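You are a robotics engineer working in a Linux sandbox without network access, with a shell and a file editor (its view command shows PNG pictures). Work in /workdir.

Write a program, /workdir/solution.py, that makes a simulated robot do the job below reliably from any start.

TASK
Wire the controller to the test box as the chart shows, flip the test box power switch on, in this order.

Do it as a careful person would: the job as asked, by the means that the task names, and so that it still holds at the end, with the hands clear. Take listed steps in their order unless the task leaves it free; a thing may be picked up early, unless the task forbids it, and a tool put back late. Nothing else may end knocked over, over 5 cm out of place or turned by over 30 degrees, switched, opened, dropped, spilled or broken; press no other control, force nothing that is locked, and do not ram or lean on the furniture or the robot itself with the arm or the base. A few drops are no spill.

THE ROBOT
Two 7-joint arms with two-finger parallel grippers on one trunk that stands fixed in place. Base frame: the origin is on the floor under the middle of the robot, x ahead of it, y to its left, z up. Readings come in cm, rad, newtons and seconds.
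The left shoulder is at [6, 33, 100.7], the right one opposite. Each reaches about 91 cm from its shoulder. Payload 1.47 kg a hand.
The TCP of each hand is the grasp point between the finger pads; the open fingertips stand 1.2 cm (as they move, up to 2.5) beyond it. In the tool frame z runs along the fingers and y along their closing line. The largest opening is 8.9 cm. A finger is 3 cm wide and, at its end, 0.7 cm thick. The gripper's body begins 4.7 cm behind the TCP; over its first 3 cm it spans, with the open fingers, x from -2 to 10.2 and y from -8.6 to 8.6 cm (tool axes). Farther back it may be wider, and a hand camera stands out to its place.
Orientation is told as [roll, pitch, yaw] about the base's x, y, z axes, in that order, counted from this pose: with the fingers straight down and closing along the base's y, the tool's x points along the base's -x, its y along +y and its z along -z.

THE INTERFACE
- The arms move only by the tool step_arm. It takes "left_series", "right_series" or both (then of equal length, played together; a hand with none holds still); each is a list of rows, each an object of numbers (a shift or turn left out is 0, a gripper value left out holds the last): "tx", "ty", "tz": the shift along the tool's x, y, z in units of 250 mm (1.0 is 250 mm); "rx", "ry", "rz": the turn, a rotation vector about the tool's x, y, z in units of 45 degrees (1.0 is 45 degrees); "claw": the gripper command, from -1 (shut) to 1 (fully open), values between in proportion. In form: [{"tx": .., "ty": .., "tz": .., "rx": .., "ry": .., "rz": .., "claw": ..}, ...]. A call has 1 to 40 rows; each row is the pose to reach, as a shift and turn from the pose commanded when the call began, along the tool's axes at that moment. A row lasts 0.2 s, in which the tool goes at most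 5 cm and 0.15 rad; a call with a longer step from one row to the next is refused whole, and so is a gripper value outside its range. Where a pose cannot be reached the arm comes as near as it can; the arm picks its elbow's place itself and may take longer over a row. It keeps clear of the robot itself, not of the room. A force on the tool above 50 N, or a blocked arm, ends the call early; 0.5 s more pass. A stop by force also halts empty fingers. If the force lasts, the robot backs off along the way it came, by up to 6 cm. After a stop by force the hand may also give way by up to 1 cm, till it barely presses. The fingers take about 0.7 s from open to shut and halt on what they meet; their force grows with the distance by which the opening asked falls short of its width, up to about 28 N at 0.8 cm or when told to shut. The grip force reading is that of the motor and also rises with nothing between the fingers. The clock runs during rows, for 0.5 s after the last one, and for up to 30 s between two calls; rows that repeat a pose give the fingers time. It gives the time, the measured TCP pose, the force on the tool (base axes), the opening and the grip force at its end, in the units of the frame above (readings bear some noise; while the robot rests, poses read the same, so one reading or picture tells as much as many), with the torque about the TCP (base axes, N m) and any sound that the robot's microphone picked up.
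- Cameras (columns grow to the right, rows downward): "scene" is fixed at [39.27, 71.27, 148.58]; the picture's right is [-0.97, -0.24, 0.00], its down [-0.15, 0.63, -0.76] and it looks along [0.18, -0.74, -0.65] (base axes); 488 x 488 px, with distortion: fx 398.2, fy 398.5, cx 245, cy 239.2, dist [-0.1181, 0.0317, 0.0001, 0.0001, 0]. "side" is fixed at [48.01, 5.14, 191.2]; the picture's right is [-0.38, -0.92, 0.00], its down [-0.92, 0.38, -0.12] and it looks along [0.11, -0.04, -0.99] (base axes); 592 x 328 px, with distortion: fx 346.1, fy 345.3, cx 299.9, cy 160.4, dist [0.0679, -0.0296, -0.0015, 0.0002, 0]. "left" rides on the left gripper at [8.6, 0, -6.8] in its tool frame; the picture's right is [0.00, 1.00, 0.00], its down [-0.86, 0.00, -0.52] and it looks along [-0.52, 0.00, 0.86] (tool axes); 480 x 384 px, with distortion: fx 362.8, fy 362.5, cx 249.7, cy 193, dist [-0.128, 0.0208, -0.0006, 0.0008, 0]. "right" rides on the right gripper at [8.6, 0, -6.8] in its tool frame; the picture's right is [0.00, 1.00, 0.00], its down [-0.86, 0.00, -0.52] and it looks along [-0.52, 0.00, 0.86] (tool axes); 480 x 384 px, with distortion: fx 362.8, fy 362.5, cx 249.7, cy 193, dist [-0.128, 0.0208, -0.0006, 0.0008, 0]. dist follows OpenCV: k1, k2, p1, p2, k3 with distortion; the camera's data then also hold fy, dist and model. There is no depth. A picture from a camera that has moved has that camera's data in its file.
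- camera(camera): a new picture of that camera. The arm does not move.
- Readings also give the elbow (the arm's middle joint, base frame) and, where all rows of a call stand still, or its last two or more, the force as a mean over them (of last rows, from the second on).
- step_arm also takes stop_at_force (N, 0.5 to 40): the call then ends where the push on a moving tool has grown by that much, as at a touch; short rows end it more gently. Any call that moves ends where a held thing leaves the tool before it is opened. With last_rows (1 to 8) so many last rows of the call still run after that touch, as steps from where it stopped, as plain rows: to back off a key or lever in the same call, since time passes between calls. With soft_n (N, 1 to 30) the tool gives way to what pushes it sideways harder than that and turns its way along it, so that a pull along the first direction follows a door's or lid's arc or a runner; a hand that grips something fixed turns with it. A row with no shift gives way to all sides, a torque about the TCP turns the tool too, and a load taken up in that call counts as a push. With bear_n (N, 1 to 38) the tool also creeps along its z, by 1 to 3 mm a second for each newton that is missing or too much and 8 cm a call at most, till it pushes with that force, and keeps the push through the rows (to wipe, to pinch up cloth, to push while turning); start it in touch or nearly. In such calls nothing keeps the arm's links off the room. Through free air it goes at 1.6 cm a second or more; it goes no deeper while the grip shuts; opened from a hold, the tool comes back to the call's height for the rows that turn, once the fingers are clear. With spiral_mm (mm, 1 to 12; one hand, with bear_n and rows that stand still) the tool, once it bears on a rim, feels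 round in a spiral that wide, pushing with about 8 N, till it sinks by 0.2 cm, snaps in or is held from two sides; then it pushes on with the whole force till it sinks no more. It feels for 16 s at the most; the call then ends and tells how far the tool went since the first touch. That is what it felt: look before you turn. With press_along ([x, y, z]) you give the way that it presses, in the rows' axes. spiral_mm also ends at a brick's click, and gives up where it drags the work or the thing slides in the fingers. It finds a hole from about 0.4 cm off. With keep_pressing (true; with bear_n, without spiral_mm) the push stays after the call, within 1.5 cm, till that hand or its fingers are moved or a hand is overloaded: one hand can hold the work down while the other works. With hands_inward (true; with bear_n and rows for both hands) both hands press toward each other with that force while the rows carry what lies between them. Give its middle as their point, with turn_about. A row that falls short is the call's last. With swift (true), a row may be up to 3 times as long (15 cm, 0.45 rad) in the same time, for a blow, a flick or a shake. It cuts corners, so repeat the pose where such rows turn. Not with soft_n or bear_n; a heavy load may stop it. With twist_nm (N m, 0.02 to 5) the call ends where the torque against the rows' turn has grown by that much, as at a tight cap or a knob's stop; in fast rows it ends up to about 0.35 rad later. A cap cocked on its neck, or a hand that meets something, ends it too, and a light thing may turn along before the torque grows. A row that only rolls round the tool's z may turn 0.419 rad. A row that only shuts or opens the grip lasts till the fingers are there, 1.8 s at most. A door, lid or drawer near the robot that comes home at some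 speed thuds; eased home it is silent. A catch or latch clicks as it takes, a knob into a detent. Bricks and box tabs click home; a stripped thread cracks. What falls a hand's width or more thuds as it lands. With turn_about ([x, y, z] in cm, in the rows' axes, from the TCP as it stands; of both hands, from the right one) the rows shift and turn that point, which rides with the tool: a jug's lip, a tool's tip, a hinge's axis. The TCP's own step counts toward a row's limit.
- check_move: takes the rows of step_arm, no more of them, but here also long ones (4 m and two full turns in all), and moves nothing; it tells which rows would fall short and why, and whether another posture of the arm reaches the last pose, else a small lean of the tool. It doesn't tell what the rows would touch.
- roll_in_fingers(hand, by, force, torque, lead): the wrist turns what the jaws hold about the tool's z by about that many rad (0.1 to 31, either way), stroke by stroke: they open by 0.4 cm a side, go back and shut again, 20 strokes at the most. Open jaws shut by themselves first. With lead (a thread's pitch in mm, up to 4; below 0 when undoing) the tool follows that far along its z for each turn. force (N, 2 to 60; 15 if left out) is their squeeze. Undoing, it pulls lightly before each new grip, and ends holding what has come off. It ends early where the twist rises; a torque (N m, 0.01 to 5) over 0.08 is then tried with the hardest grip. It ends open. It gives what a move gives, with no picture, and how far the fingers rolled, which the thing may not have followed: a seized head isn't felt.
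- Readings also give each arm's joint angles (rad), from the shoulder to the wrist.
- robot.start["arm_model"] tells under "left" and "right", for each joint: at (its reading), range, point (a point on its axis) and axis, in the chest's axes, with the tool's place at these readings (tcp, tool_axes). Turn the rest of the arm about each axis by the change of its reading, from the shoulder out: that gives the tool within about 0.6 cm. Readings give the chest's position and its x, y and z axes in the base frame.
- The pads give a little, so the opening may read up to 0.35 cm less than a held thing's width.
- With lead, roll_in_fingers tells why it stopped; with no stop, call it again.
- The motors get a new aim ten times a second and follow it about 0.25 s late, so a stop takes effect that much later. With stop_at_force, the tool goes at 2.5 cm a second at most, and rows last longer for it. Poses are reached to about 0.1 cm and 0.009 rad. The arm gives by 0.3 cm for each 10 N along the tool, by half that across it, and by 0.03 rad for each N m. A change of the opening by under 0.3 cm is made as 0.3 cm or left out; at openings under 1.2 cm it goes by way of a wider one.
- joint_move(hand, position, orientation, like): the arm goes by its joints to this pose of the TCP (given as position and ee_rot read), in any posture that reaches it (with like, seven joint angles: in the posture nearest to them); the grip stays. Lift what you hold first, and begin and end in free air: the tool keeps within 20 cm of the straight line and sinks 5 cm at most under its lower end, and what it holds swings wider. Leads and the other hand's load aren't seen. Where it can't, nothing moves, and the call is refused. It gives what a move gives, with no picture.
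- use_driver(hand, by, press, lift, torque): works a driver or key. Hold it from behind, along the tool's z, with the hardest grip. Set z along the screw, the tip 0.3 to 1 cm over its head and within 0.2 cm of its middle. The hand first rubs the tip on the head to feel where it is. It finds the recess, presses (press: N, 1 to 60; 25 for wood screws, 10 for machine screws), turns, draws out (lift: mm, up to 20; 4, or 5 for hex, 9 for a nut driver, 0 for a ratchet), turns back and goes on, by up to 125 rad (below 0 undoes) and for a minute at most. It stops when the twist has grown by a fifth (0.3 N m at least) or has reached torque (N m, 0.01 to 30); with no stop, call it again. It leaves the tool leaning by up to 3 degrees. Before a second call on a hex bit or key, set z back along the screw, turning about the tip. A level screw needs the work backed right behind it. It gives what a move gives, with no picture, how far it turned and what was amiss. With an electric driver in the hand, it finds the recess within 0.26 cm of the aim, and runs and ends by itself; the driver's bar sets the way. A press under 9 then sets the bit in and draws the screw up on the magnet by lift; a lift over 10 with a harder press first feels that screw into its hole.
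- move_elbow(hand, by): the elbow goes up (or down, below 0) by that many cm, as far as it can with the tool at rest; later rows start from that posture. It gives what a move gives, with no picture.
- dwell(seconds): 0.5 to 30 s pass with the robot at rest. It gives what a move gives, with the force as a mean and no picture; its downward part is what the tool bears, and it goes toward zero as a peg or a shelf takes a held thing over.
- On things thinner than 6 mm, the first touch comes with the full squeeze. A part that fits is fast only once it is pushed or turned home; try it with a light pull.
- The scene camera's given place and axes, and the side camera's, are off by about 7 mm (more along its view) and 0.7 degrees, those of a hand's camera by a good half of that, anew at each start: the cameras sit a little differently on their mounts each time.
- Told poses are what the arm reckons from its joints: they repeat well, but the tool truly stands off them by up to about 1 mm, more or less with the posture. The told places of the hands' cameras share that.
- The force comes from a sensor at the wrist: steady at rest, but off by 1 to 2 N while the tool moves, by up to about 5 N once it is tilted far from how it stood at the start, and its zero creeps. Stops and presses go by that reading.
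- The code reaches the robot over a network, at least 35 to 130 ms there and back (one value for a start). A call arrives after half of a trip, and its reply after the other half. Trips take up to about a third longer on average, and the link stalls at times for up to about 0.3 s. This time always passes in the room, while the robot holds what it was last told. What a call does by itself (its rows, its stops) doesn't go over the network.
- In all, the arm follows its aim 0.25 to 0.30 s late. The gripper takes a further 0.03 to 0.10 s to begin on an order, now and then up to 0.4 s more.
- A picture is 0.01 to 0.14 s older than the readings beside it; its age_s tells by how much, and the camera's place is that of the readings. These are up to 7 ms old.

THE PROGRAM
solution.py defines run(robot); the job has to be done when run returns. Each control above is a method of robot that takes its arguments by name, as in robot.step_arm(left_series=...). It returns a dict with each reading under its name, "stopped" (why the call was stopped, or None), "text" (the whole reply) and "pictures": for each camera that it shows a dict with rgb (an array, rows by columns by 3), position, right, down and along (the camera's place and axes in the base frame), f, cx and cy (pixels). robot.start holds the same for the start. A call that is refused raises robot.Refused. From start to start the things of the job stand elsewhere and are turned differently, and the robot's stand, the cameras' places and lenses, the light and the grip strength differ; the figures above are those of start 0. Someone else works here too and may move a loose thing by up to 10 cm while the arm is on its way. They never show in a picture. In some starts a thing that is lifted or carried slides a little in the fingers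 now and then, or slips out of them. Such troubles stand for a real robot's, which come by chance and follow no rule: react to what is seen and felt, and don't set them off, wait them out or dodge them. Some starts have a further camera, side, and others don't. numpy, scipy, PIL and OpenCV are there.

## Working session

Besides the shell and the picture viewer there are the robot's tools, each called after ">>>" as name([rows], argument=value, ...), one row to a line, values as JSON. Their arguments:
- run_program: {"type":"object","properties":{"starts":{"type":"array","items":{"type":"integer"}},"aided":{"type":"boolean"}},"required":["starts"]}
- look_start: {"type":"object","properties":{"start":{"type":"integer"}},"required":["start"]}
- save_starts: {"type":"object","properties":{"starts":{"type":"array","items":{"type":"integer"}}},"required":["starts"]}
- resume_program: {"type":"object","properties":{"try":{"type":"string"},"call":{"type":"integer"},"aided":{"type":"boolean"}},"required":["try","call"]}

Start 0 reads:
t: 0.0
left_position: [38.06, 9.43, 113.27]
left_ee_rot: [0.002, 0.0, 0.002]
left_contact_force: [0.0, 0.0, 0.0]
left_moment: [0.0, 0.0, 0.0]
left_opening: 8.88
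left_grip_force: 0.0
left_joint angles: [0.756, -0.248, -0.099, 1.824, -0.026, 1.567, -2.482]
left_elbow: [4.77, 34.9, 130.4]
right_position: [35.44, -16.63, 113.79]
right_ee_rot: [0.0, 0.0, 0.0]
right_contact_force: [0.0, 0.0, 0.0]
right_moment: [0.0, 0.0, 0.0]
right_opening: 8.88
right_grip_force: 0.0
right_joint angles: [1.204, -0.525, -0.48, 1.969, -0.234, 1.646, -2.377]
right_elbow: [4.38, -43.79, 128.4]
chest position: [-0.01, -0.0, 100.71]
chest axes: [[1.0, -0.0002, 0.0], [0.0002, 1.0, 0.0], [0.0, 0.0, 1.0]]
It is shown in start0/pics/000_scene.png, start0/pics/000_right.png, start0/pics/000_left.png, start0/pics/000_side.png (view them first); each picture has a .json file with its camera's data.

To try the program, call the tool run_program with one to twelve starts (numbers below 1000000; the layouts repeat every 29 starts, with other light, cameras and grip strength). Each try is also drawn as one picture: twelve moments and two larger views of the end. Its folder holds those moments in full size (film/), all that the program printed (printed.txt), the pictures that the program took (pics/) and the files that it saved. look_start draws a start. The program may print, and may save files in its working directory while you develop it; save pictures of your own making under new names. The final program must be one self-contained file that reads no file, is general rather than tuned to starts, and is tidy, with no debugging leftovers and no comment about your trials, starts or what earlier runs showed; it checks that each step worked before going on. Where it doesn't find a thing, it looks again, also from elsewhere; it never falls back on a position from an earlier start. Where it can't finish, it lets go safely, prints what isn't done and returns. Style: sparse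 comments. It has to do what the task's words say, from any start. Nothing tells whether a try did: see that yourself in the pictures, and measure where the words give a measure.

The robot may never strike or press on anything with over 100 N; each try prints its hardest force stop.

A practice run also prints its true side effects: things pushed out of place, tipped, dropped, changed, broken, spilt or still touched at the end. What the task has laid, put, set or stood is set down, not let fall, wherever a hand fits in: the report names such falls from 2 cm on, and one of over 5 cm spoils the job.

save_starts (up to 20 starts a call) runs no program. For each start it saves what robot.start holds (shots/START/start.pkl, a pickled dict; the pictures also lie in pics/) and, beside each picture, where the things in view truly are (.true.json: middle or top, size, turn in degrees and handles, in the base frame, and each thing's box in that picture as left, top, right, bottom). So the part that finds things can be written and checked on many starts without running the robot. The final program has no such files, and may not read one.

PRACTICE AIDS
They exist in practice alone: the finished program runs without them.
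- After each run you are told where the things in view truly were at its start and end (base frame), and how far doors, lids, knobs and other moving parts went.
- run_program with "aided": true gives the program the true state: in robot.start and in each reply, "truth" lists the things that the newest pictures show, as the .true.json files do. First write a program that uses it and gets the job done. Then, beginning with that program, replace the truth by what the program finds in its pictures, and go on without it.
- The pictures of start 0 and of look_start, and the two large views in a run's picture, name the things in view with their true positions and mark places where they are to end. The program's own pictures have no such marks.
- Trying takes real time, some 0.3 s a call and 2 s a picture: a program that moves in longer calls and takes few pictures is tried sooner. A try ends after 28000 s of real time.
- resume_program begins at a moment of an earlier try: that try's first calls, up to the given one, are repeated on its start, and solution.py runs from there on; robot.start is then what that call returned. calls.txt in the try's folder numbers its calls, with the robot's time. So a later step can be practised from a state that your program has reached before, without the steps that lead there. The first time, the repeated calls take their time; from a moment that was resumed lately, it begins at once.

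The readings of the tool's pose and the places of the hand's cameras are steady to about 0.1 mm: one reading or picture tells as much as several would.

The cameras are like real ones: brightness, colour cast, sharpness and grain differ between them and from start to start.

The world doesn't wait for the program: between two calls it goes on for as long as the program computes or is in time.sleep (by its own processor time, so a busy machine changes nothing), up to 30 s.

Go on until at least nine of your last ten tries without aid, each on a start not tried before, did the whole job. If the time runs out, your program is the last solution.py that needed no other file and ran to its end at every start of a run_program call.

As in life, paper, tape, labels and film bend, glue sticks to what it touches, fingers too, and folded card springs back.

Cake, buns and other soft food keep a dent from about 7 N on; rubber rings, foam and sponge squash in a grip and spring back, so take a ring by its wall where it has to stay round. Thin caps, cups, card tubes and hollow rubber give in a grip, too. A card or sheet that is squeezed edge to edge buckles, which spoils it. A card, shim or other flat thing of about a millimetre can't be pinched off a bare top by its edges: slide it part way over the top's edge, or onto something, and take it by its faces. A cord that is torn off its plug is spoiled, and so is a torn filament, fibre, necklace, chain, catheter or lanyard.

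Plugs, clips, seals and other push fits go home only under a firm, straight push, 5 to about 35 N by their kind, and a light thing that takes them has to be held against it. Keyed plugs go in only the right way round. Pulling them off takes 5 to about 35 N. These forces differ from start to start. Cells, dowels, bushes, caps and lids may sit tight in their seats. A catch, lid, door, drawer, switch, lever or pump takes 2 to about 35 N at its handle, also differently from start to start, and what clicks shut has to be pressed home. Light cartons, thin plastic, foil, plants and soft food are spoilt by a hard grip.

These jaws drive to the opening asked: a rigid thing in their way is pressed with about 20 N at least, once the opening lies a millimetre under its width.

```bash
cd /workdir; ls -laR . | head -50; cat start0/pics/*.json
```

```text
.:
total 16
drwxr-xr-x  4 agent agent 4096 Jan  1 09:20 .
drwxr-xr-x 22 root  root  4096 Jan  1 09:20 ..
drwxr-xr-x  2 agent agent 4096 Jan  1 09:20 pics
drwxr-xr-x  3 agent agent 4096 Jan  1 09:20 start0

./pics:
total 8
drwxr-xr-x 2 agent agent 4096 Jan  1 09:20 .
drwxr-xr-x 4 agent agent 4096 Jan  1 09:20 ..

./start0:
total 12
drwxr-xr-x 3 agent agent 4096 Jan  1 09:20 .
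drwxr-xr-x 4 agent agent 4096 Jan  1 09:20 ..
drwxr-xr-x 2 agent agent 4096 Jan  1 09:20 pics

./start0/pics:
total 1248
drwxr-xr-x 2 agent agent   4096 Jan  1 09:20 .
drwxr-xr-x 3 agent agent   4096 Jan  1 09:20 ..
-rw-r--r-- 1 agent agent    269 Jan  1  1970 000_left.json
-rw-r--r-- 1 agent agent 279069 Jan  1  1970 000_left.png
-rw-r--r-- 1 agent agent    272 Jan  1  1970 000_right.json
-rw-r--r-- 1 agent agent 248045 Jan  1  1970 000_right.png
-rw-r--r-- 1 agent agent    275 Jan  1  1970 000_scene.json
-rw-r--r-- 1 agent agent 392737 Jan  1  1970 000_scene.png
-rw-r--r-- 1 agent agent    273 Jan  1  1970 000_side.json
-rw-r--r-- 1 agent agent 326989 Jan  1  1970 000_side.png
{"position": [29.52, 9.3, 119.91], "right": [-0.0021, 1.0, 0.0031], "down": [0.8553, 0.0002, 0.5183], "along": [0.5183, 0.0037, -0.8553], "f": 362.8, "cx": 249.7, "cy": 193.0, "fy": 362.5, "dist": [-0.128, 0.0208, -0.0006, 0.0008, 0], "model": "radial", "age_s": 0.044}{"position": [26.79, -16.66, 120.54], "right": [-0.0003, 1.0, 0.0009], "down": [0.8556, -0.0003, 0.5176], "along": [0.5176, 0.001, -0.8556], "f": 362.8, "cx": 249.7, "cy": 193.0, "fy": 362.5, "dist": [-0.128, 0.0208, -0.0006, 0.0008, 0], "model": "radial", "age_s": 0.038}{"position": [39.27, 71.27, 148.58], "right": [-0.9719, -0.2354, 0.0], "down": [-0.1525, 0.6295, -0.7619], "along": [0.1793, -0.7405, -0.6477], "f": 398.2, "cx": 245.0, "cy": 239.2, "fy": 398.5, "dist": [-0.1181, 0.0317, 0.0001, 0.0001, 0], "model": "radial", "age_s": 0.057}{"position": [48.01, 5.14, 191.2], "right": [-0.3817, -0.9243, 0.0], "down": [-0.9181, 0.3791, -0.1153], "along": [0.1066, -0.044, -0.9933], "f": 346.1, "cx": 299.9, "cy": 160.4, "fy": 345.3, "dist": [0.0679, -0.0296, -0.0015, 0.0002, 0], "model": "radial", "age_s": 0.055}
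```

View /workdir/start0/pics/000_scene.png

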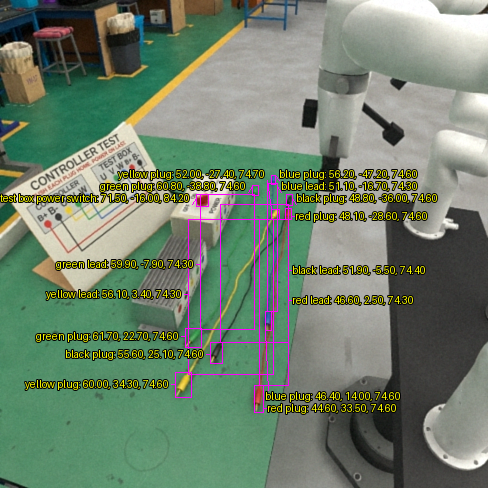

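View /workdir/start0/pics/000_right.png

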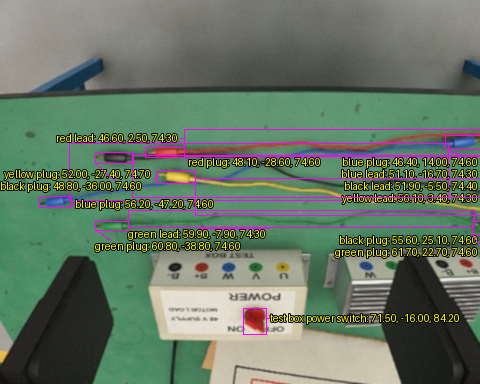

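View /workdir/start0/pics/000_left.png

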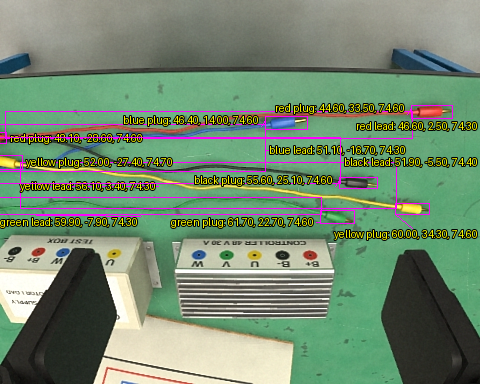

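View /workdir/start0/pics/000_side.png

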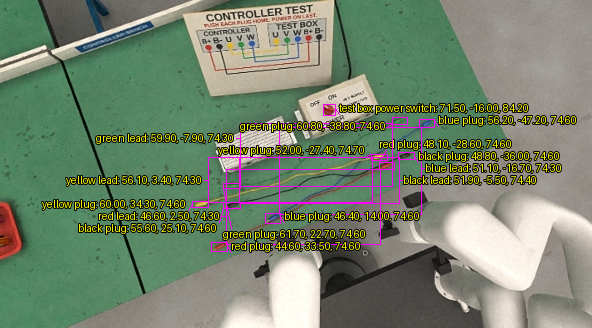

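>>> save_starts(starts=[0,1,2,3,4,5,6,7,8,9,10,11,12,13,14])

```text
shots/0: start.pkl, pics/000_scene.true.json, pics/000_right.true.json, pics/000_left.true.json, pics/000_side.true.json
shots/1: start.pkl, pics/000_scene.true.json, pics/000_right.true.json, pics/000_left.true.json, pics/000_side.true.json
shots/2: start.pkl, pics/000_scene.true.json, pics/000_right.true.json, pics/000_left.true.json, pics/000_side.true.json
shots/3: start.pkl, pics/000_scene.true.json, pics/000_right.true.json, pics/000_left.true.json, pics/000_side.true.json
shots/4: start.pkl, pics/000_scene.true.json, pics/000_right.true.json, pics/000_left.true.json, pics/000_side.true.json
shots/5: start.pkl, pics/000_scene.true.json, pics/000_right.true.json, pics/000_left.true.json, pics/000_side.true.json
shots/6: start.pkl, pics/000_scene.true.json, pics/000_right.true.json, pics/000_left.true.json, pics/000_side.true.json
shots/7: start.pkl, pics/000_scene.true.json, pics/000_right.true.json, pics/000_left.true.json, pics/000_side.true.json
shots/8: start.pkl, pics/000_scene.true.json, pics/000_right.true.json, pics/000_left.true.json, pics/000_side.true.json
shots/9: start.pkl, pics/000_scene.true.json, pics/000_right.true.json, pics/000_left.true.json, pics/000_side.true.json
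shots/10: start.pkl, pics/000_scene.true.json, pics/000_right.true.json, pics/000_left.true.json, pics/000_side.true.json
shots/11: start.pkl, pics/000_scene.true.json, pics/000_right.true.json, pics/000_left.true.json, pics/000_side.true.json
shots/12: start.pkl, pics/000_scene.true.json, pics/000_right.true.json, pics/000_left.true.json, pics/000_side.true.json
shots/13: start.pkl, pics/000_scene.true.json, pics/000_right.true.json, pics/000_left.true.json, pics/000_side.true.json
shots/14: start.pkl, pics/000_scene.true.json, pics/000_right.true.json, pics/000_left.true.json, pics/000_side.true.json
```

```bash
cd /workdir; nproc; free -g; python3 -c "import cv2, scipy, numpy, sys; print(cv2.__version__, scipy.__version__, numpy.__version__, sys.version)"; pip list 2>/dev/null
```

```text
2
               total        used        free      shared  buff/cache   available
Mem:               3           0           3           0           0           3
Swap:              0           0           0
4.12.0 1.16.1 2.3.5 3.13.15 (main, Aug  5 2026, 12:25:43) [GCC 15.3.0]
```

>>> save_starts(starts=[15,16,17,18,19,20,21,22,23,24,25,26,27,28])

```text
shots/15: start.pkl, pics/000_scene.true.json, pics/000_right.true.json, pics/000_left.true.json, pics/000_side.true.json
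shots/16: start.pkl, pics/000_scene.true.json, pics/000_right.true.json, pics/000_left.true.json, pics/000_side.true.json
shots/17: start.pkl, pics/000_scene.true.json, pics/000_right.true.json, pics/000_left.true.json, pics/000_side.true.json
shots/18: start.pkl, pics/000_scene.true.json, pics/000_right.true.json, pics/000_left.true.json, pics/000_side.true.json
shots/19: start.pkl, pics/000_scene.true.json, pics/000_right.true.json, pics/000_left.true.json, pics/000_side.true.json
shots/20: start.pkl, pics/000_scene.true.json, pics/000_right.true.json, pics/000_left.true.json, pics/000_side.true.json
shots/21: start.pkl, pics/000_scene.true.json, pics/000_right.true.json, pics/000_left.true.json, pics/000_side.true.json
shots/22: start.pkl, pics/000_scene.true.json, pics/000_right.true.json, pics/000_left.true.json, pics/000_side.true.json
shots/23: start.pkl, pics/000_scene.true.json, pics/000_right.true.json, pics/000_left.true.json, pics/000_side.true.json
shots/24: start.pkl, pics/000_scene.true.json, pics/000_right.true.json, pics/000_left.true.json, pics/000_side.true.json
shots/25: start.pkl, pics/000_scene.true.json, pics/000_right.true.json, pics/000_left.true.json, pics/000_side.true.json
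shots/26: start.pkl, pics/000_scene.true.json, pics/000_right.true.json, pics/000_left.true.json, pics/000_side.true.json
shots/27: start.pkl, pics/000_scene.true.json, pics/000_right.true.json, pics/000_left.true.json, pics/000_side.true.json
shots/28: start.pkl, pics/000_scene.true.json, pics/000_right.true.json, pics/000_left.true.json, pics/000_side.true.json
```

```bash
cd /workdir; ls shots/0/pics; cat shots/0/pics/000_scene.true.json; echo; python3 -c "
import pickle
s=pickle.load(open('shots/0/start.pkl','rb'))
for k,v in s.items():
    if k=='pictures':
        for c,p in v.items(): print(c,{a:(b if a!='rgb' else b.shape) for a,b in p.items()})
    else: print(k,':',v)
"
```

```text
000_left.json
000_left.png
000_left.true.json
000_right.json
000_right.png
000_right.true.json
000_scene.json
000_scene.png
000_scene.true.json
000_side.json
000_side.png
000_side.true.json
{"time_s": 0.0, "things": [{"name": "blue lead", "centre": [51.1, -16.7, 74.3], "corners": [[55.8, -44.7, 74.6], [46.8, 11.4, 74.6], [46.8, 11.4, 74.6], [55.8, -44.7, 74.6]], "top_z": 74.7, "box": [267, 183, 277, 311]}, {"name": "blue plug", "centre": [46.4, 14.0, 74.6], "size": [1.3, 1.3, 5.6], "yaw": -172.0, "tilt": 90, "foot_top_z": [74.0, 75.3], "box": [265, 311, 271, 330]}, {"name": "blue plug", "centre": [56.2, -47.2, 74.6], "size": [1.3, 1.3, 5.6], "yaw": -171.0, "tilt": 90, "foot_top_z": [74.0, 75.3], "box": [271, 175, 275, 184]}, {"name": "red lead", "centre": [46.6, 2.5, 74.3], "corners": [[48.0, -26.0, 74.6], [44.7, 30.9, 74.6], [44.7, 30.9, 74.6], [48.0, -26.0, 74.6]], "top_z": 74.7, "box": [259, 219, 288, 385]}, {"name": "red plug", "centre": [44.6, 33.5, 74.6], "size": [1.3, 1.3, 5.6], "yaw": -176.0, "tilt": 90, "foot_top_z": [74.0, 75.3], "box": [254, 385, 263, 412]}, {"name": "red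 plug", "centre": [48.1, -28.6, 74.6], "size": [1.3, 1.3, 5.6], "yaw": -179.0, "tilt": 90, "foot_top_z": [74.0, 75.3], "box": [285, 208, 291, 219]}, {"name": "yellow lead", "centre": [56.1, 3.4, 74.3], "corners": [[59.7, 31.7, 74.6], [59.7, 31.7, 74.6], [52.4, -24.8, 74.7], [52.4, -24.8, 74.7]], "top_z": 74.7, "box": [188, 219, 273, 374]}, {"name": "yellow plug", "centre": [60.0, 34.3, 74.6], "size": [1.3, 1.3, 5.6], "yaw": 172.0, "tilt": 90, "foot_top_z": [74.0, 75.3], "box": [175, 372, 191, 397]}, {"name": "yellow plug", "centre": [52.0, -27.4, 74.7], "size": [1.3, 1.3, 5.6], "yaw": 169.0, "tilt": 89, "foot_top_z": [74.0, 75.3], "box": [271, 209, 279, 219]}, {"name": "black lead", "centre": [51.9, -5.5, 74.4], "corners": [[55.4, 22.5, 74.6], [55.4, 22.5, 74.6], [49.0, -33.5, 74.6], [49.0, -33.5, 74.6]], "top_z": 74.9, "box": [220, 204, 288, 342]}, {"name": "black plug", "centre": [55.6, 25.1, 74.6], "size": [1.3, 1.3, 5.6], "yaw": 174.0, "tilt": 90, "foot_top_z": [73.7, 75.6], "box": [210, 342, 222, 363]}, {"name": "black plug", "centre": [48.8, -36.0, 74.6], "size": [1.3, 1.3, 5.6], "yaw": 177.0, "tilt": 90, "foot_top_z": [73.7, 75.6], "box": [286, 194, 292, 205]}, {"name": "green lead", "centre": [59.9, -7.9, 74.3], "corners": [[60.7, -36.2, 74.6], [60.9, 20.2, 74.6], [60.9, 20.2, 74.6], [60.7, -36.2, 74.6]], "top_z": 74.7, "box": [200, 194, 254, 329]}, {"name": "green plug", "centre": [61.7, 22.7, 74.6], "size": [1.3, 1.3, 5.6], "yaw": 163.0, "tilt": 90, "foot_top_z": [74.0, 75.3], "box": [185, 328, 201, 347]}, {"name": "green plug", "centre": [60.8, -38.8, 74.6], "size": [1.3, 1.3, 5.6], "yaw": -178.0, "tilt": 90, "foot_top_z": [74.0, 75.3], "box": [252, 185, 258, 195]}, {"name": "test box power switch", "centre": [71.5, -16.0, 84.2], "handles": [[71.5, -16.0, 84.8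]], "moves": "turns", "axis": [0.0, 0.0, -1.0], "pivot": [71.5, -16.0, 83.0], "now": 0.0, "shut_open": [0.0, 90.0], "box": [196, 194, 208, 206]}]}
stopped : None
text : t: 0.0
left_position: [38.06, 9.43, 113.27]
left_ee_rot: [0.002, 0.0, 0.002]
left_contact_force: [0.0, 0.0, 0.0]
left_moment: [0.0, 0.0, 0.0]
left_opening: 8.88
left_grip_force: 0.0
left_joint angles: [0.756, -0.248, -0.099, 1.824, -0.026, 1.567, -2.482]
left_elbow: [4.77, 34.9, 130.4]
right_position: [35.44, -16.63, 113.79]
right_ee_rot: [0.0, 0.0, 0.0]
right_contact_force: [0.0, 0.0, 0.0]
right_moment: [0.0, 0.0, 0.0]
right_opening: 8.88
right_grip_force: 0.0
right_joint angles: [1.204, -0.525, -0.48, 1.969, -0.234, 1.646, -2.377]
right_elbow: [4.38, -43.79, 128.4]
chest position: [-0.01, -0.0, 100.71]
chest axes: [[1.0, -0.0002, 0.0], [0.0002, 1.0, 0.0], [0.0, 0.0, 1.0]]
t : 0.0
left_position : [38.06, 9.43, 113.27]
left_ee_rot : [0.002, 0.0, 0.002]
left_contact_force : [0.0, 0.0, 0.0]
left_moment : [0.0, 0.0, 0.0]
left_opening : 8.88
left_grip_force : 0.0
left_joint angles : [0.756, -0.248, -0.099, 1.824, -0.026, 1.567, -2.482]
left_elbow : [4.77, 34.9, 130.4]
right_position : [35.44, -16.63, 113.79]
right_ee_rot : [0.0, 0.0, 0.0]
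right_contact_force : [0.0, 0.0, 0.0]
right_moment : [0.0, 0.0, 0.0]
right_opening : 8.88
right_grip_force : 0.0
right_joint angles : [1.204, -0.525, -0.48, 1.969, -0.234, 1.646, -2.377]
right_elbow : [4.38, -43.79, 128.4]
chest position : [-0.01, -0.0, 100.71]
chest axes : [[1.0, -0.0002, 0.0], [0.0002, 1.0, 0.0], [0.0, 0.0, 1.0]]
scene {'position': array([ 39.27,  71.27, 148.58]), 'right': array([-0.9719, -0.2354,  0.    ]), 'down': array([-0.1525,  0.6295, -0.7619]), 'along': array([ 0.1793, -0.7405, -0.6477]), 'f': 398.2, 'cx': 245.0, 'cy': 239.2, 'fy': 398.5, 'dist': array([-1.181e-01,  3.170e-02,  1.000e-04,  1.000e-04,  0.000e+00]), 'model': 'radial', 'age_s': 0.057, 'rgb': (488, 488, 3)}
right {'position': array([ 26.79, -16.66, 120.54]), 'right': array([-3.e-04,  1.e+00,  9.e-04]), 'down': array([ 8.556e-01, -3.000e-04,  5.176e-01]), 'along': array([ 0.5176,  0.001 , -0.8556]), 'f': 362.8, 'cx': 249.7, 'cy': 193.0, 'fy': 362.5, 'dist': array([-0.128 ,  0.0208, -0.0006,  0.0008,  0.    ]), 'model': 'radial', 'age_s': 0.038, 'rgb': (384, 480, 3)}
left {'position': array([ 29.52,   9.3 , 119.91]), 'right': array([-0.0021,  1.    ,  0.0031]), 'down': array([8.553e-01, 2.000e-04, 5.183e-01]), 'along': array([ 0.5183,  0.0037, -0.8553]), 'f': 362.8, 'cx': 249.7, 'cy': 193.0, 'fy': 362.5, 'dist': array([-0.128 ,  0.0208, -0.0006,  0.0008,  0.    ]), 'model': 'radial', 'age_s': 0.044, 'rgb': (384, 480, 3)}
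side {'position': array([ 48.01,   5.14, 191.2 ]), 'right': array([-0.3817, -0.9243,  0.    ]), 'down': array([-0.9181,  0.3791, -0.1153]), 'along': array([ 0.1066, -0.044 , -0.9933]), 'f': 346.1, 'cx': 299.9, 'cy': 160.4, 'fy': 345.3, 'dist': array([ 0.0679, -0.0296, -0.0015,  0.0002,  0.    ]), 'model': 'radial', 'age_s': 0.055, 'rgb': (328, 592, 3)}
arm_model : {'left': {'at': [0.7552, -0.24853, -0.10036, 1.82352, -0.02653, 1.56643, -2.48221], 'range': [[-3.05433, 3.05433], [-2.02458, 2.05949], [-3.05433, 3.05433], [-0.05236, 3.15905], [-3.05433, 3.05433], [-1.65806, 3.10669], [-3.05433, 3.05433]], 'point': [[6.0, 33.0, 0.0], [6.0, 33.0, 0.0], [0.75, 37.94, 28.4], [4.8, 34.85, 29.68], [32.04, 14.03, 37.25], [32.04, 14.03, 37.25], [38.06, 9.4, 27.54]], 'axis': [[0.0, 0.0, -1.0], [0.6855, 0.7281, 0.0], [0.1791, -0.1686, -0.9693], [0.6114, 0.7909, -0.0246], [-0.7911, 0.6117, 0.0054], [0.6117, 0.7911, 0.0019], [-0.0003, -0.0022, 1.0]], 'slides': [False, False, False, False, False, False, False], 'tcp': [38.06, 9.43, 12.56], 'tool_axes': [[-1.0, -0.0011, -0.0003], [-0.0011, 1.0, 0.0022], [0.0003, 0.0022, -1.0]]}, 'right': {'at': [1.2048, -0.52534, -0.48014, 1.96856, -0.23405, 1.64602, -2.37784], 'range': [[-3.05433, 3.05433], [-2.02458, 2.05949], [-3.05433, 3.05433], [-0.05236, 3.15905], [-3.05433, 3.05433], [-1.65806, 3.10669], [-3.05433, 3.05433]], 'point': [[6.0, -33.0, 0.0], [6.0, -33.0, 0.0], [0.74, -46.72, 25.35], [4.45, -43.83, 27.68], [29.95, -21.9, 37.77], [29.95, -21.9, 37.77], [35.44, -16.64, 28.07]], 'axis': [[0.0, 0.0, 1.0], [-0.9338, 0.3579, 0.0], [-0.1795, -0.4683, 0.8652], [-0.6852, 0.6906, 0.2316], [0.7203, 0.6896, 0.075], [-0.6915, 0.7223, 0.0003], [-0.0003, 0.0001, -1.0]], 'slides': [False, False, False, False, False, False, False], 'tcp': [35.44, -16.64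, 13.09], 'tool_axes': [[-1.0, 0.0002, 0.0003], [0.0002, 1.0, 0.0001], [-0.0003, 0.0001, -1.0]]}}
```

```bash
cd /workdir; mkdir -p v; cat > mont.py <<'E'
import pickle,cv2,numpy as np,sys,json
def load(i): return pickle.load(open(f'shots/{i}/start.pkl','rb'))
if __name__=='__main__':
    for i in range(29):
        s=load(i)
        t=json.load(open(f'shots/{i}/pics/000_scene.true.json'))['things']
        sw=[x for x in t if 'switch' in x['name']]
        print(i,s['left_position'],s['right_position'],s['chest position'],list(s['pictures']),s['pictures']['scene']['position'],s['pictures']['left']['rgb'].shape,s['pictures']['left']['f'], sw[0]['pivot'] if sw else None, sw[0]['now'] if sw else None, len(t))
    for g in range(0,29,6):
        rows=[]
        for i in range(g,min(g+6,29)):
            s=load(i)
            r=[cv2.resize(s['pictures'][c]['rgb'],(480,384)) for c in ('right','left')]
            im=np.hstack(r)[::-1,::-1].copy()
            cv2.putText(im,str(i),(10,370),0,1,(255,255,0),2)
            rows.append(im)
        while len(rows)<6: rows.append(rows[0]*0)
        im=np.vstack([np.hstack(rows[k:k+2]) for k in (0,2,4)])
        cv2.imwrite(f'v/m{g}.png',im[...,::-1])
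E
python3 mont.py
```

```text
0 [38.06, 9.43, 113.27] [35.44, -16.63, 113.79] [-0.01, -0.0, 100.71] ['scene', 'right', 'left', 'side'] [ 39.27  71.27 148.58] (384, 480, 3) 362.8 [71.5, -16.0, 83.0] 0.0 16
1 [38.1, 8.91, 120.64] [35.83, -15.82, 119.7] [0.01, 0.01, 100.7] ['scene', 'right', 'left', 'side'] [  2.7  -88.22 186.18] (384, 480, 3) 362.8 [71.5, -16.0, 83.0] 0.0 16
2 [38.53, 7.22, 116.56] [31.14, -23.78, 118.66] [0.0, 0.0, 100.7] ['scene', 'right', 'left', 'side'] [ 13.41 -79.13 148.34] (384, 480, 3) 362.8 [66.5, -21.0, 83.0] 0.0 16
3 [37.69, 10.75, 115.04] [32.76, -21.45, 120.76] [-0.0, 0.0, 100.7] ['scene', 'right', 'left', 'side'] [ 39.33 -68.83 163.62] (384, 480, 3) 362.8 [61.5, -21.0, 83.0] 0.0 16
4 [36.77, 13.53, 116.59] [34.04, -19.32, 114.25] [-0.02, 0.0, 100.69] ['scene', 'right', 'left', 'side'] [ 33.7  -69.98 161.19] (384, 480, 3) 362.8 [71.5, -11.0, 83.0] 0.0 16
5 [38.31, 8.18, 115.19] [33.43, -20.38, 114.84] [0.02, 0.0, 100.7] ['scene', 'right', 'left', 'side'] [1.2000e-01 6.9220e+01 1.2511e+02] (384, 480, 3) 362.8 [66.5, -16.0, 83.0] 0.0 16
6 [34.47, 18.56, 119.34] [36.44, -14.26, 117.48] [0.0, -0.02, 100.71] ['scene', 'right', 'left', 'side'] [ -1.91  79.98 119.02] (384, 480, 3) 362.8 [61.5, -6.0, 83.0] 0.0 16
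7 [36.17, 14.82, 115.54] [38.74, -25.34, 111.58] [-0.0, 0.0, 100.71] ['scene', 'right', 'left', 'side'] [ 44.99  24.32 183.99] (384, 480, 3) 362.8 [71.5, -16.0, 83.0] 0.0 16
8 [38.07, 9.23, 116.1] [33.66, -20.0, 117.24] [0.01, -0.01, 100.7] ['scene', 'right', 'left', 'side'] [ 32.69 -26.48 188.79] (384, 480, 3) 362.8 [71.5, -16.0, 83.0] 0.0 16
9 [35.29, 17.04, 110.0] [36.69, -13.58, 120.41] [-0.01, 0.0, 100.71] ['scene', 'right', 'left', 'side'] [ 44.81 -49.55 174.62] (384, 480, 3) 362.8 [76.5, -6.0, 83.0] 0.0 16
10 [36.39, 14.57, 118.91] [34.29, -18.94, 115.67] [-0.02, -0.01, 100.71] ['scene', 'right', 'left', 'side'] [ 48.4   69.57 162.81] (384, 480, 3) 362.8 [71.5, -11.0, 83.0] 0.0 16
11 [36.65, 13.85, 117.54] [40.64, -22.14, 110.15] [0.0, -0.02, 100.71] ['scene', 'right', 'left', 'side'] [ 28.18  85.31 187.96] (384, 480, 3) 362.8 [61.5, -16.0, 83.0] 0.0 16
12 [35.94, 15.72, 112.99] [38.08, -9.18, 113.68] [0.01, 0.01, 100.71] ['scene', 'right', 'left', 'side'] [ 30.44  88.91 148.38] (384, 480, 3) 362.8 [61.5, -6.0, 83.0] 0.0 16
13 [35.45, 16.64, 120.72] [35.82, -15.9, 119.27] [-0.01, 0.01, 100.72] ['scene', 'right', 'left', 'side'] [ 14.39  72.42 154.75] (384, 480, 3) 362.8 [66.5, -6.0, 83.0] 0.0 16
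14 [36.44, 14.31, 120.22] [37.07, -12.6, 120.08] [0.0, 0.0, 100.69] ['scene', 'right', 'left', 'side'] [ 41.94 -58.12 169.02] (384, 480, 3) 362.8 [71.5, -11.0, 83.0] 0.0 16
15 [37.03, 12.73, 116.48] [36.79, -13.48, 114.47] [-0.0, -0.0, 100.71] ['scene', 'right', 'left', 'side'] [ 20.11 -72.58 143.13] (384, 480, 3) 362.8 [71.5, -11.0, 83.0] 0.0 16
16 [35.95, 15.67, 119.36] [37.79, -10.04, 112.94] [-0.0, 0.01, 100.71] ['scene', 'right', 'left', 'side'] [ 48.9  -71.59 151.55] (384, 480, 3) 362.8 [76.5, -6.0, 83.0] 0.0 16
17 [37.26, 11.98, 115.27] [34.57, -18.43, 119.88] [-0.01, -0.01, 100.69] ['scene', 'right', 'left', 'side'] [ 25.01 -75.25 154.67] (384, 480, 3) 362.8 [71.5, -16.0, 83.0] 0.0 16
18 [38.15, 8.86, 112.59] [36.03, -15.35, 115.61] [-0.02, 0.01, 100.7] ['scene', 'right', 'left', 'side'] [ 16.84 -73.87 145.21] (384, 480, 3) 362.8 [71.5, -16.0, 83.0] 0.0 16
19 [37.36, 11.67, 119.93] [34.29, -18.89, 120.66] [-0.01, 0.02, 100.7] ['scene', 'right', 'left', 'side'] [ 15.44  58.8  156.57] (384, 480, 3) 362.8 [71.5, -11.0, 83.0] 0.0 16
20 [36.14, 15.19, 110.44] [34.28, -18.91, 113.91] [-0.01, 0.02, 100.7] ['scene', 'right', 'left', 'side'] [ 20.39  88.6  113.24] (384, 480, 3) 362.8 [66.5, -11.0, 83.0] 0.0 16
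21 [40.51, 22.45, 113.48] [36.35, -14.52, 114.99] [0.0, 0.01, 100.71] ['scene', 'right', 'left', 'side'] [ 60.64  73.09 165.79] (384, 480, 3) 362.8 [66.5, -6.0, 83.0] 0.0 16
22 [34.93, 17.7, 112.55] [37.58, -10.98, 112.93] [0.01, -0.01, 100.71] ['scene', 'right', 'left', 'side'] [ 27.66 -70.5  144.21] (384, 480, 3) 362.8 [76.5, -6.0, 83.0] 0.0 16
23 [34.93, 17.7, 115.39] [37.7, -10.69, 117.17] [0.0, 0.01, 100.7] ['scene', 'right', 'left', 'side'] [ 36.21 110.36 177.67] (384, 480, 3) 362.8 [66.5, -6.0, 83.0] 0.0 16
24 [38.42, 7.57, 119.38] [34.22, -19.01, 117.68] [0.02, 0.02, 100.68] ['scene', 'right', 'left', 'side'] [ -2.49  68.   117.91] (384, 480, 3) 362.8 [66.5, -16.0, 83.0] 0.0 16
25 [34.64, 18.17, 117.17] [38.57, -6.67, 118.26] [0.01, 0.0, 100.7] ['scene', 'right', 'left', 'side'] [  9.54 -83.66 173.88] (384, 480, 3) 362.8 [76.5, -1.0, 83.0] 0.0 16
26 [37.11, 12.52, 110.9] [34.49, -18.5, 115.18] [-0.0, 0.0, 100.7] ['scene', 'right', 'left', 'side'] [ 41.17  58.51 175.48] (384, 480, 3) 362.8 [71.5, -11.0, 83.0] 0.0 16
27 [37.3, 11.91, 111.1] [36.74, -13.47, 112.21] [0.01, 0.01, 100.71] ['scene', 'right', 'left', 'side'] [ 45.69 -80.53 148.22] (384, 480, 3) 362.8 [71.5, -11.0, 83.0] 0.0 16
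28 [35.74, 16.02, 114.87] [36.78, -13.55, 114.35] [0.02, -0.01, 100.71] ['scene', 'right', 'left', 'side'] [ 41.63  57.62 173.16] (384, 480, 3) 362.8 [71.5, -11.0, 83.0] 0.0 16
```

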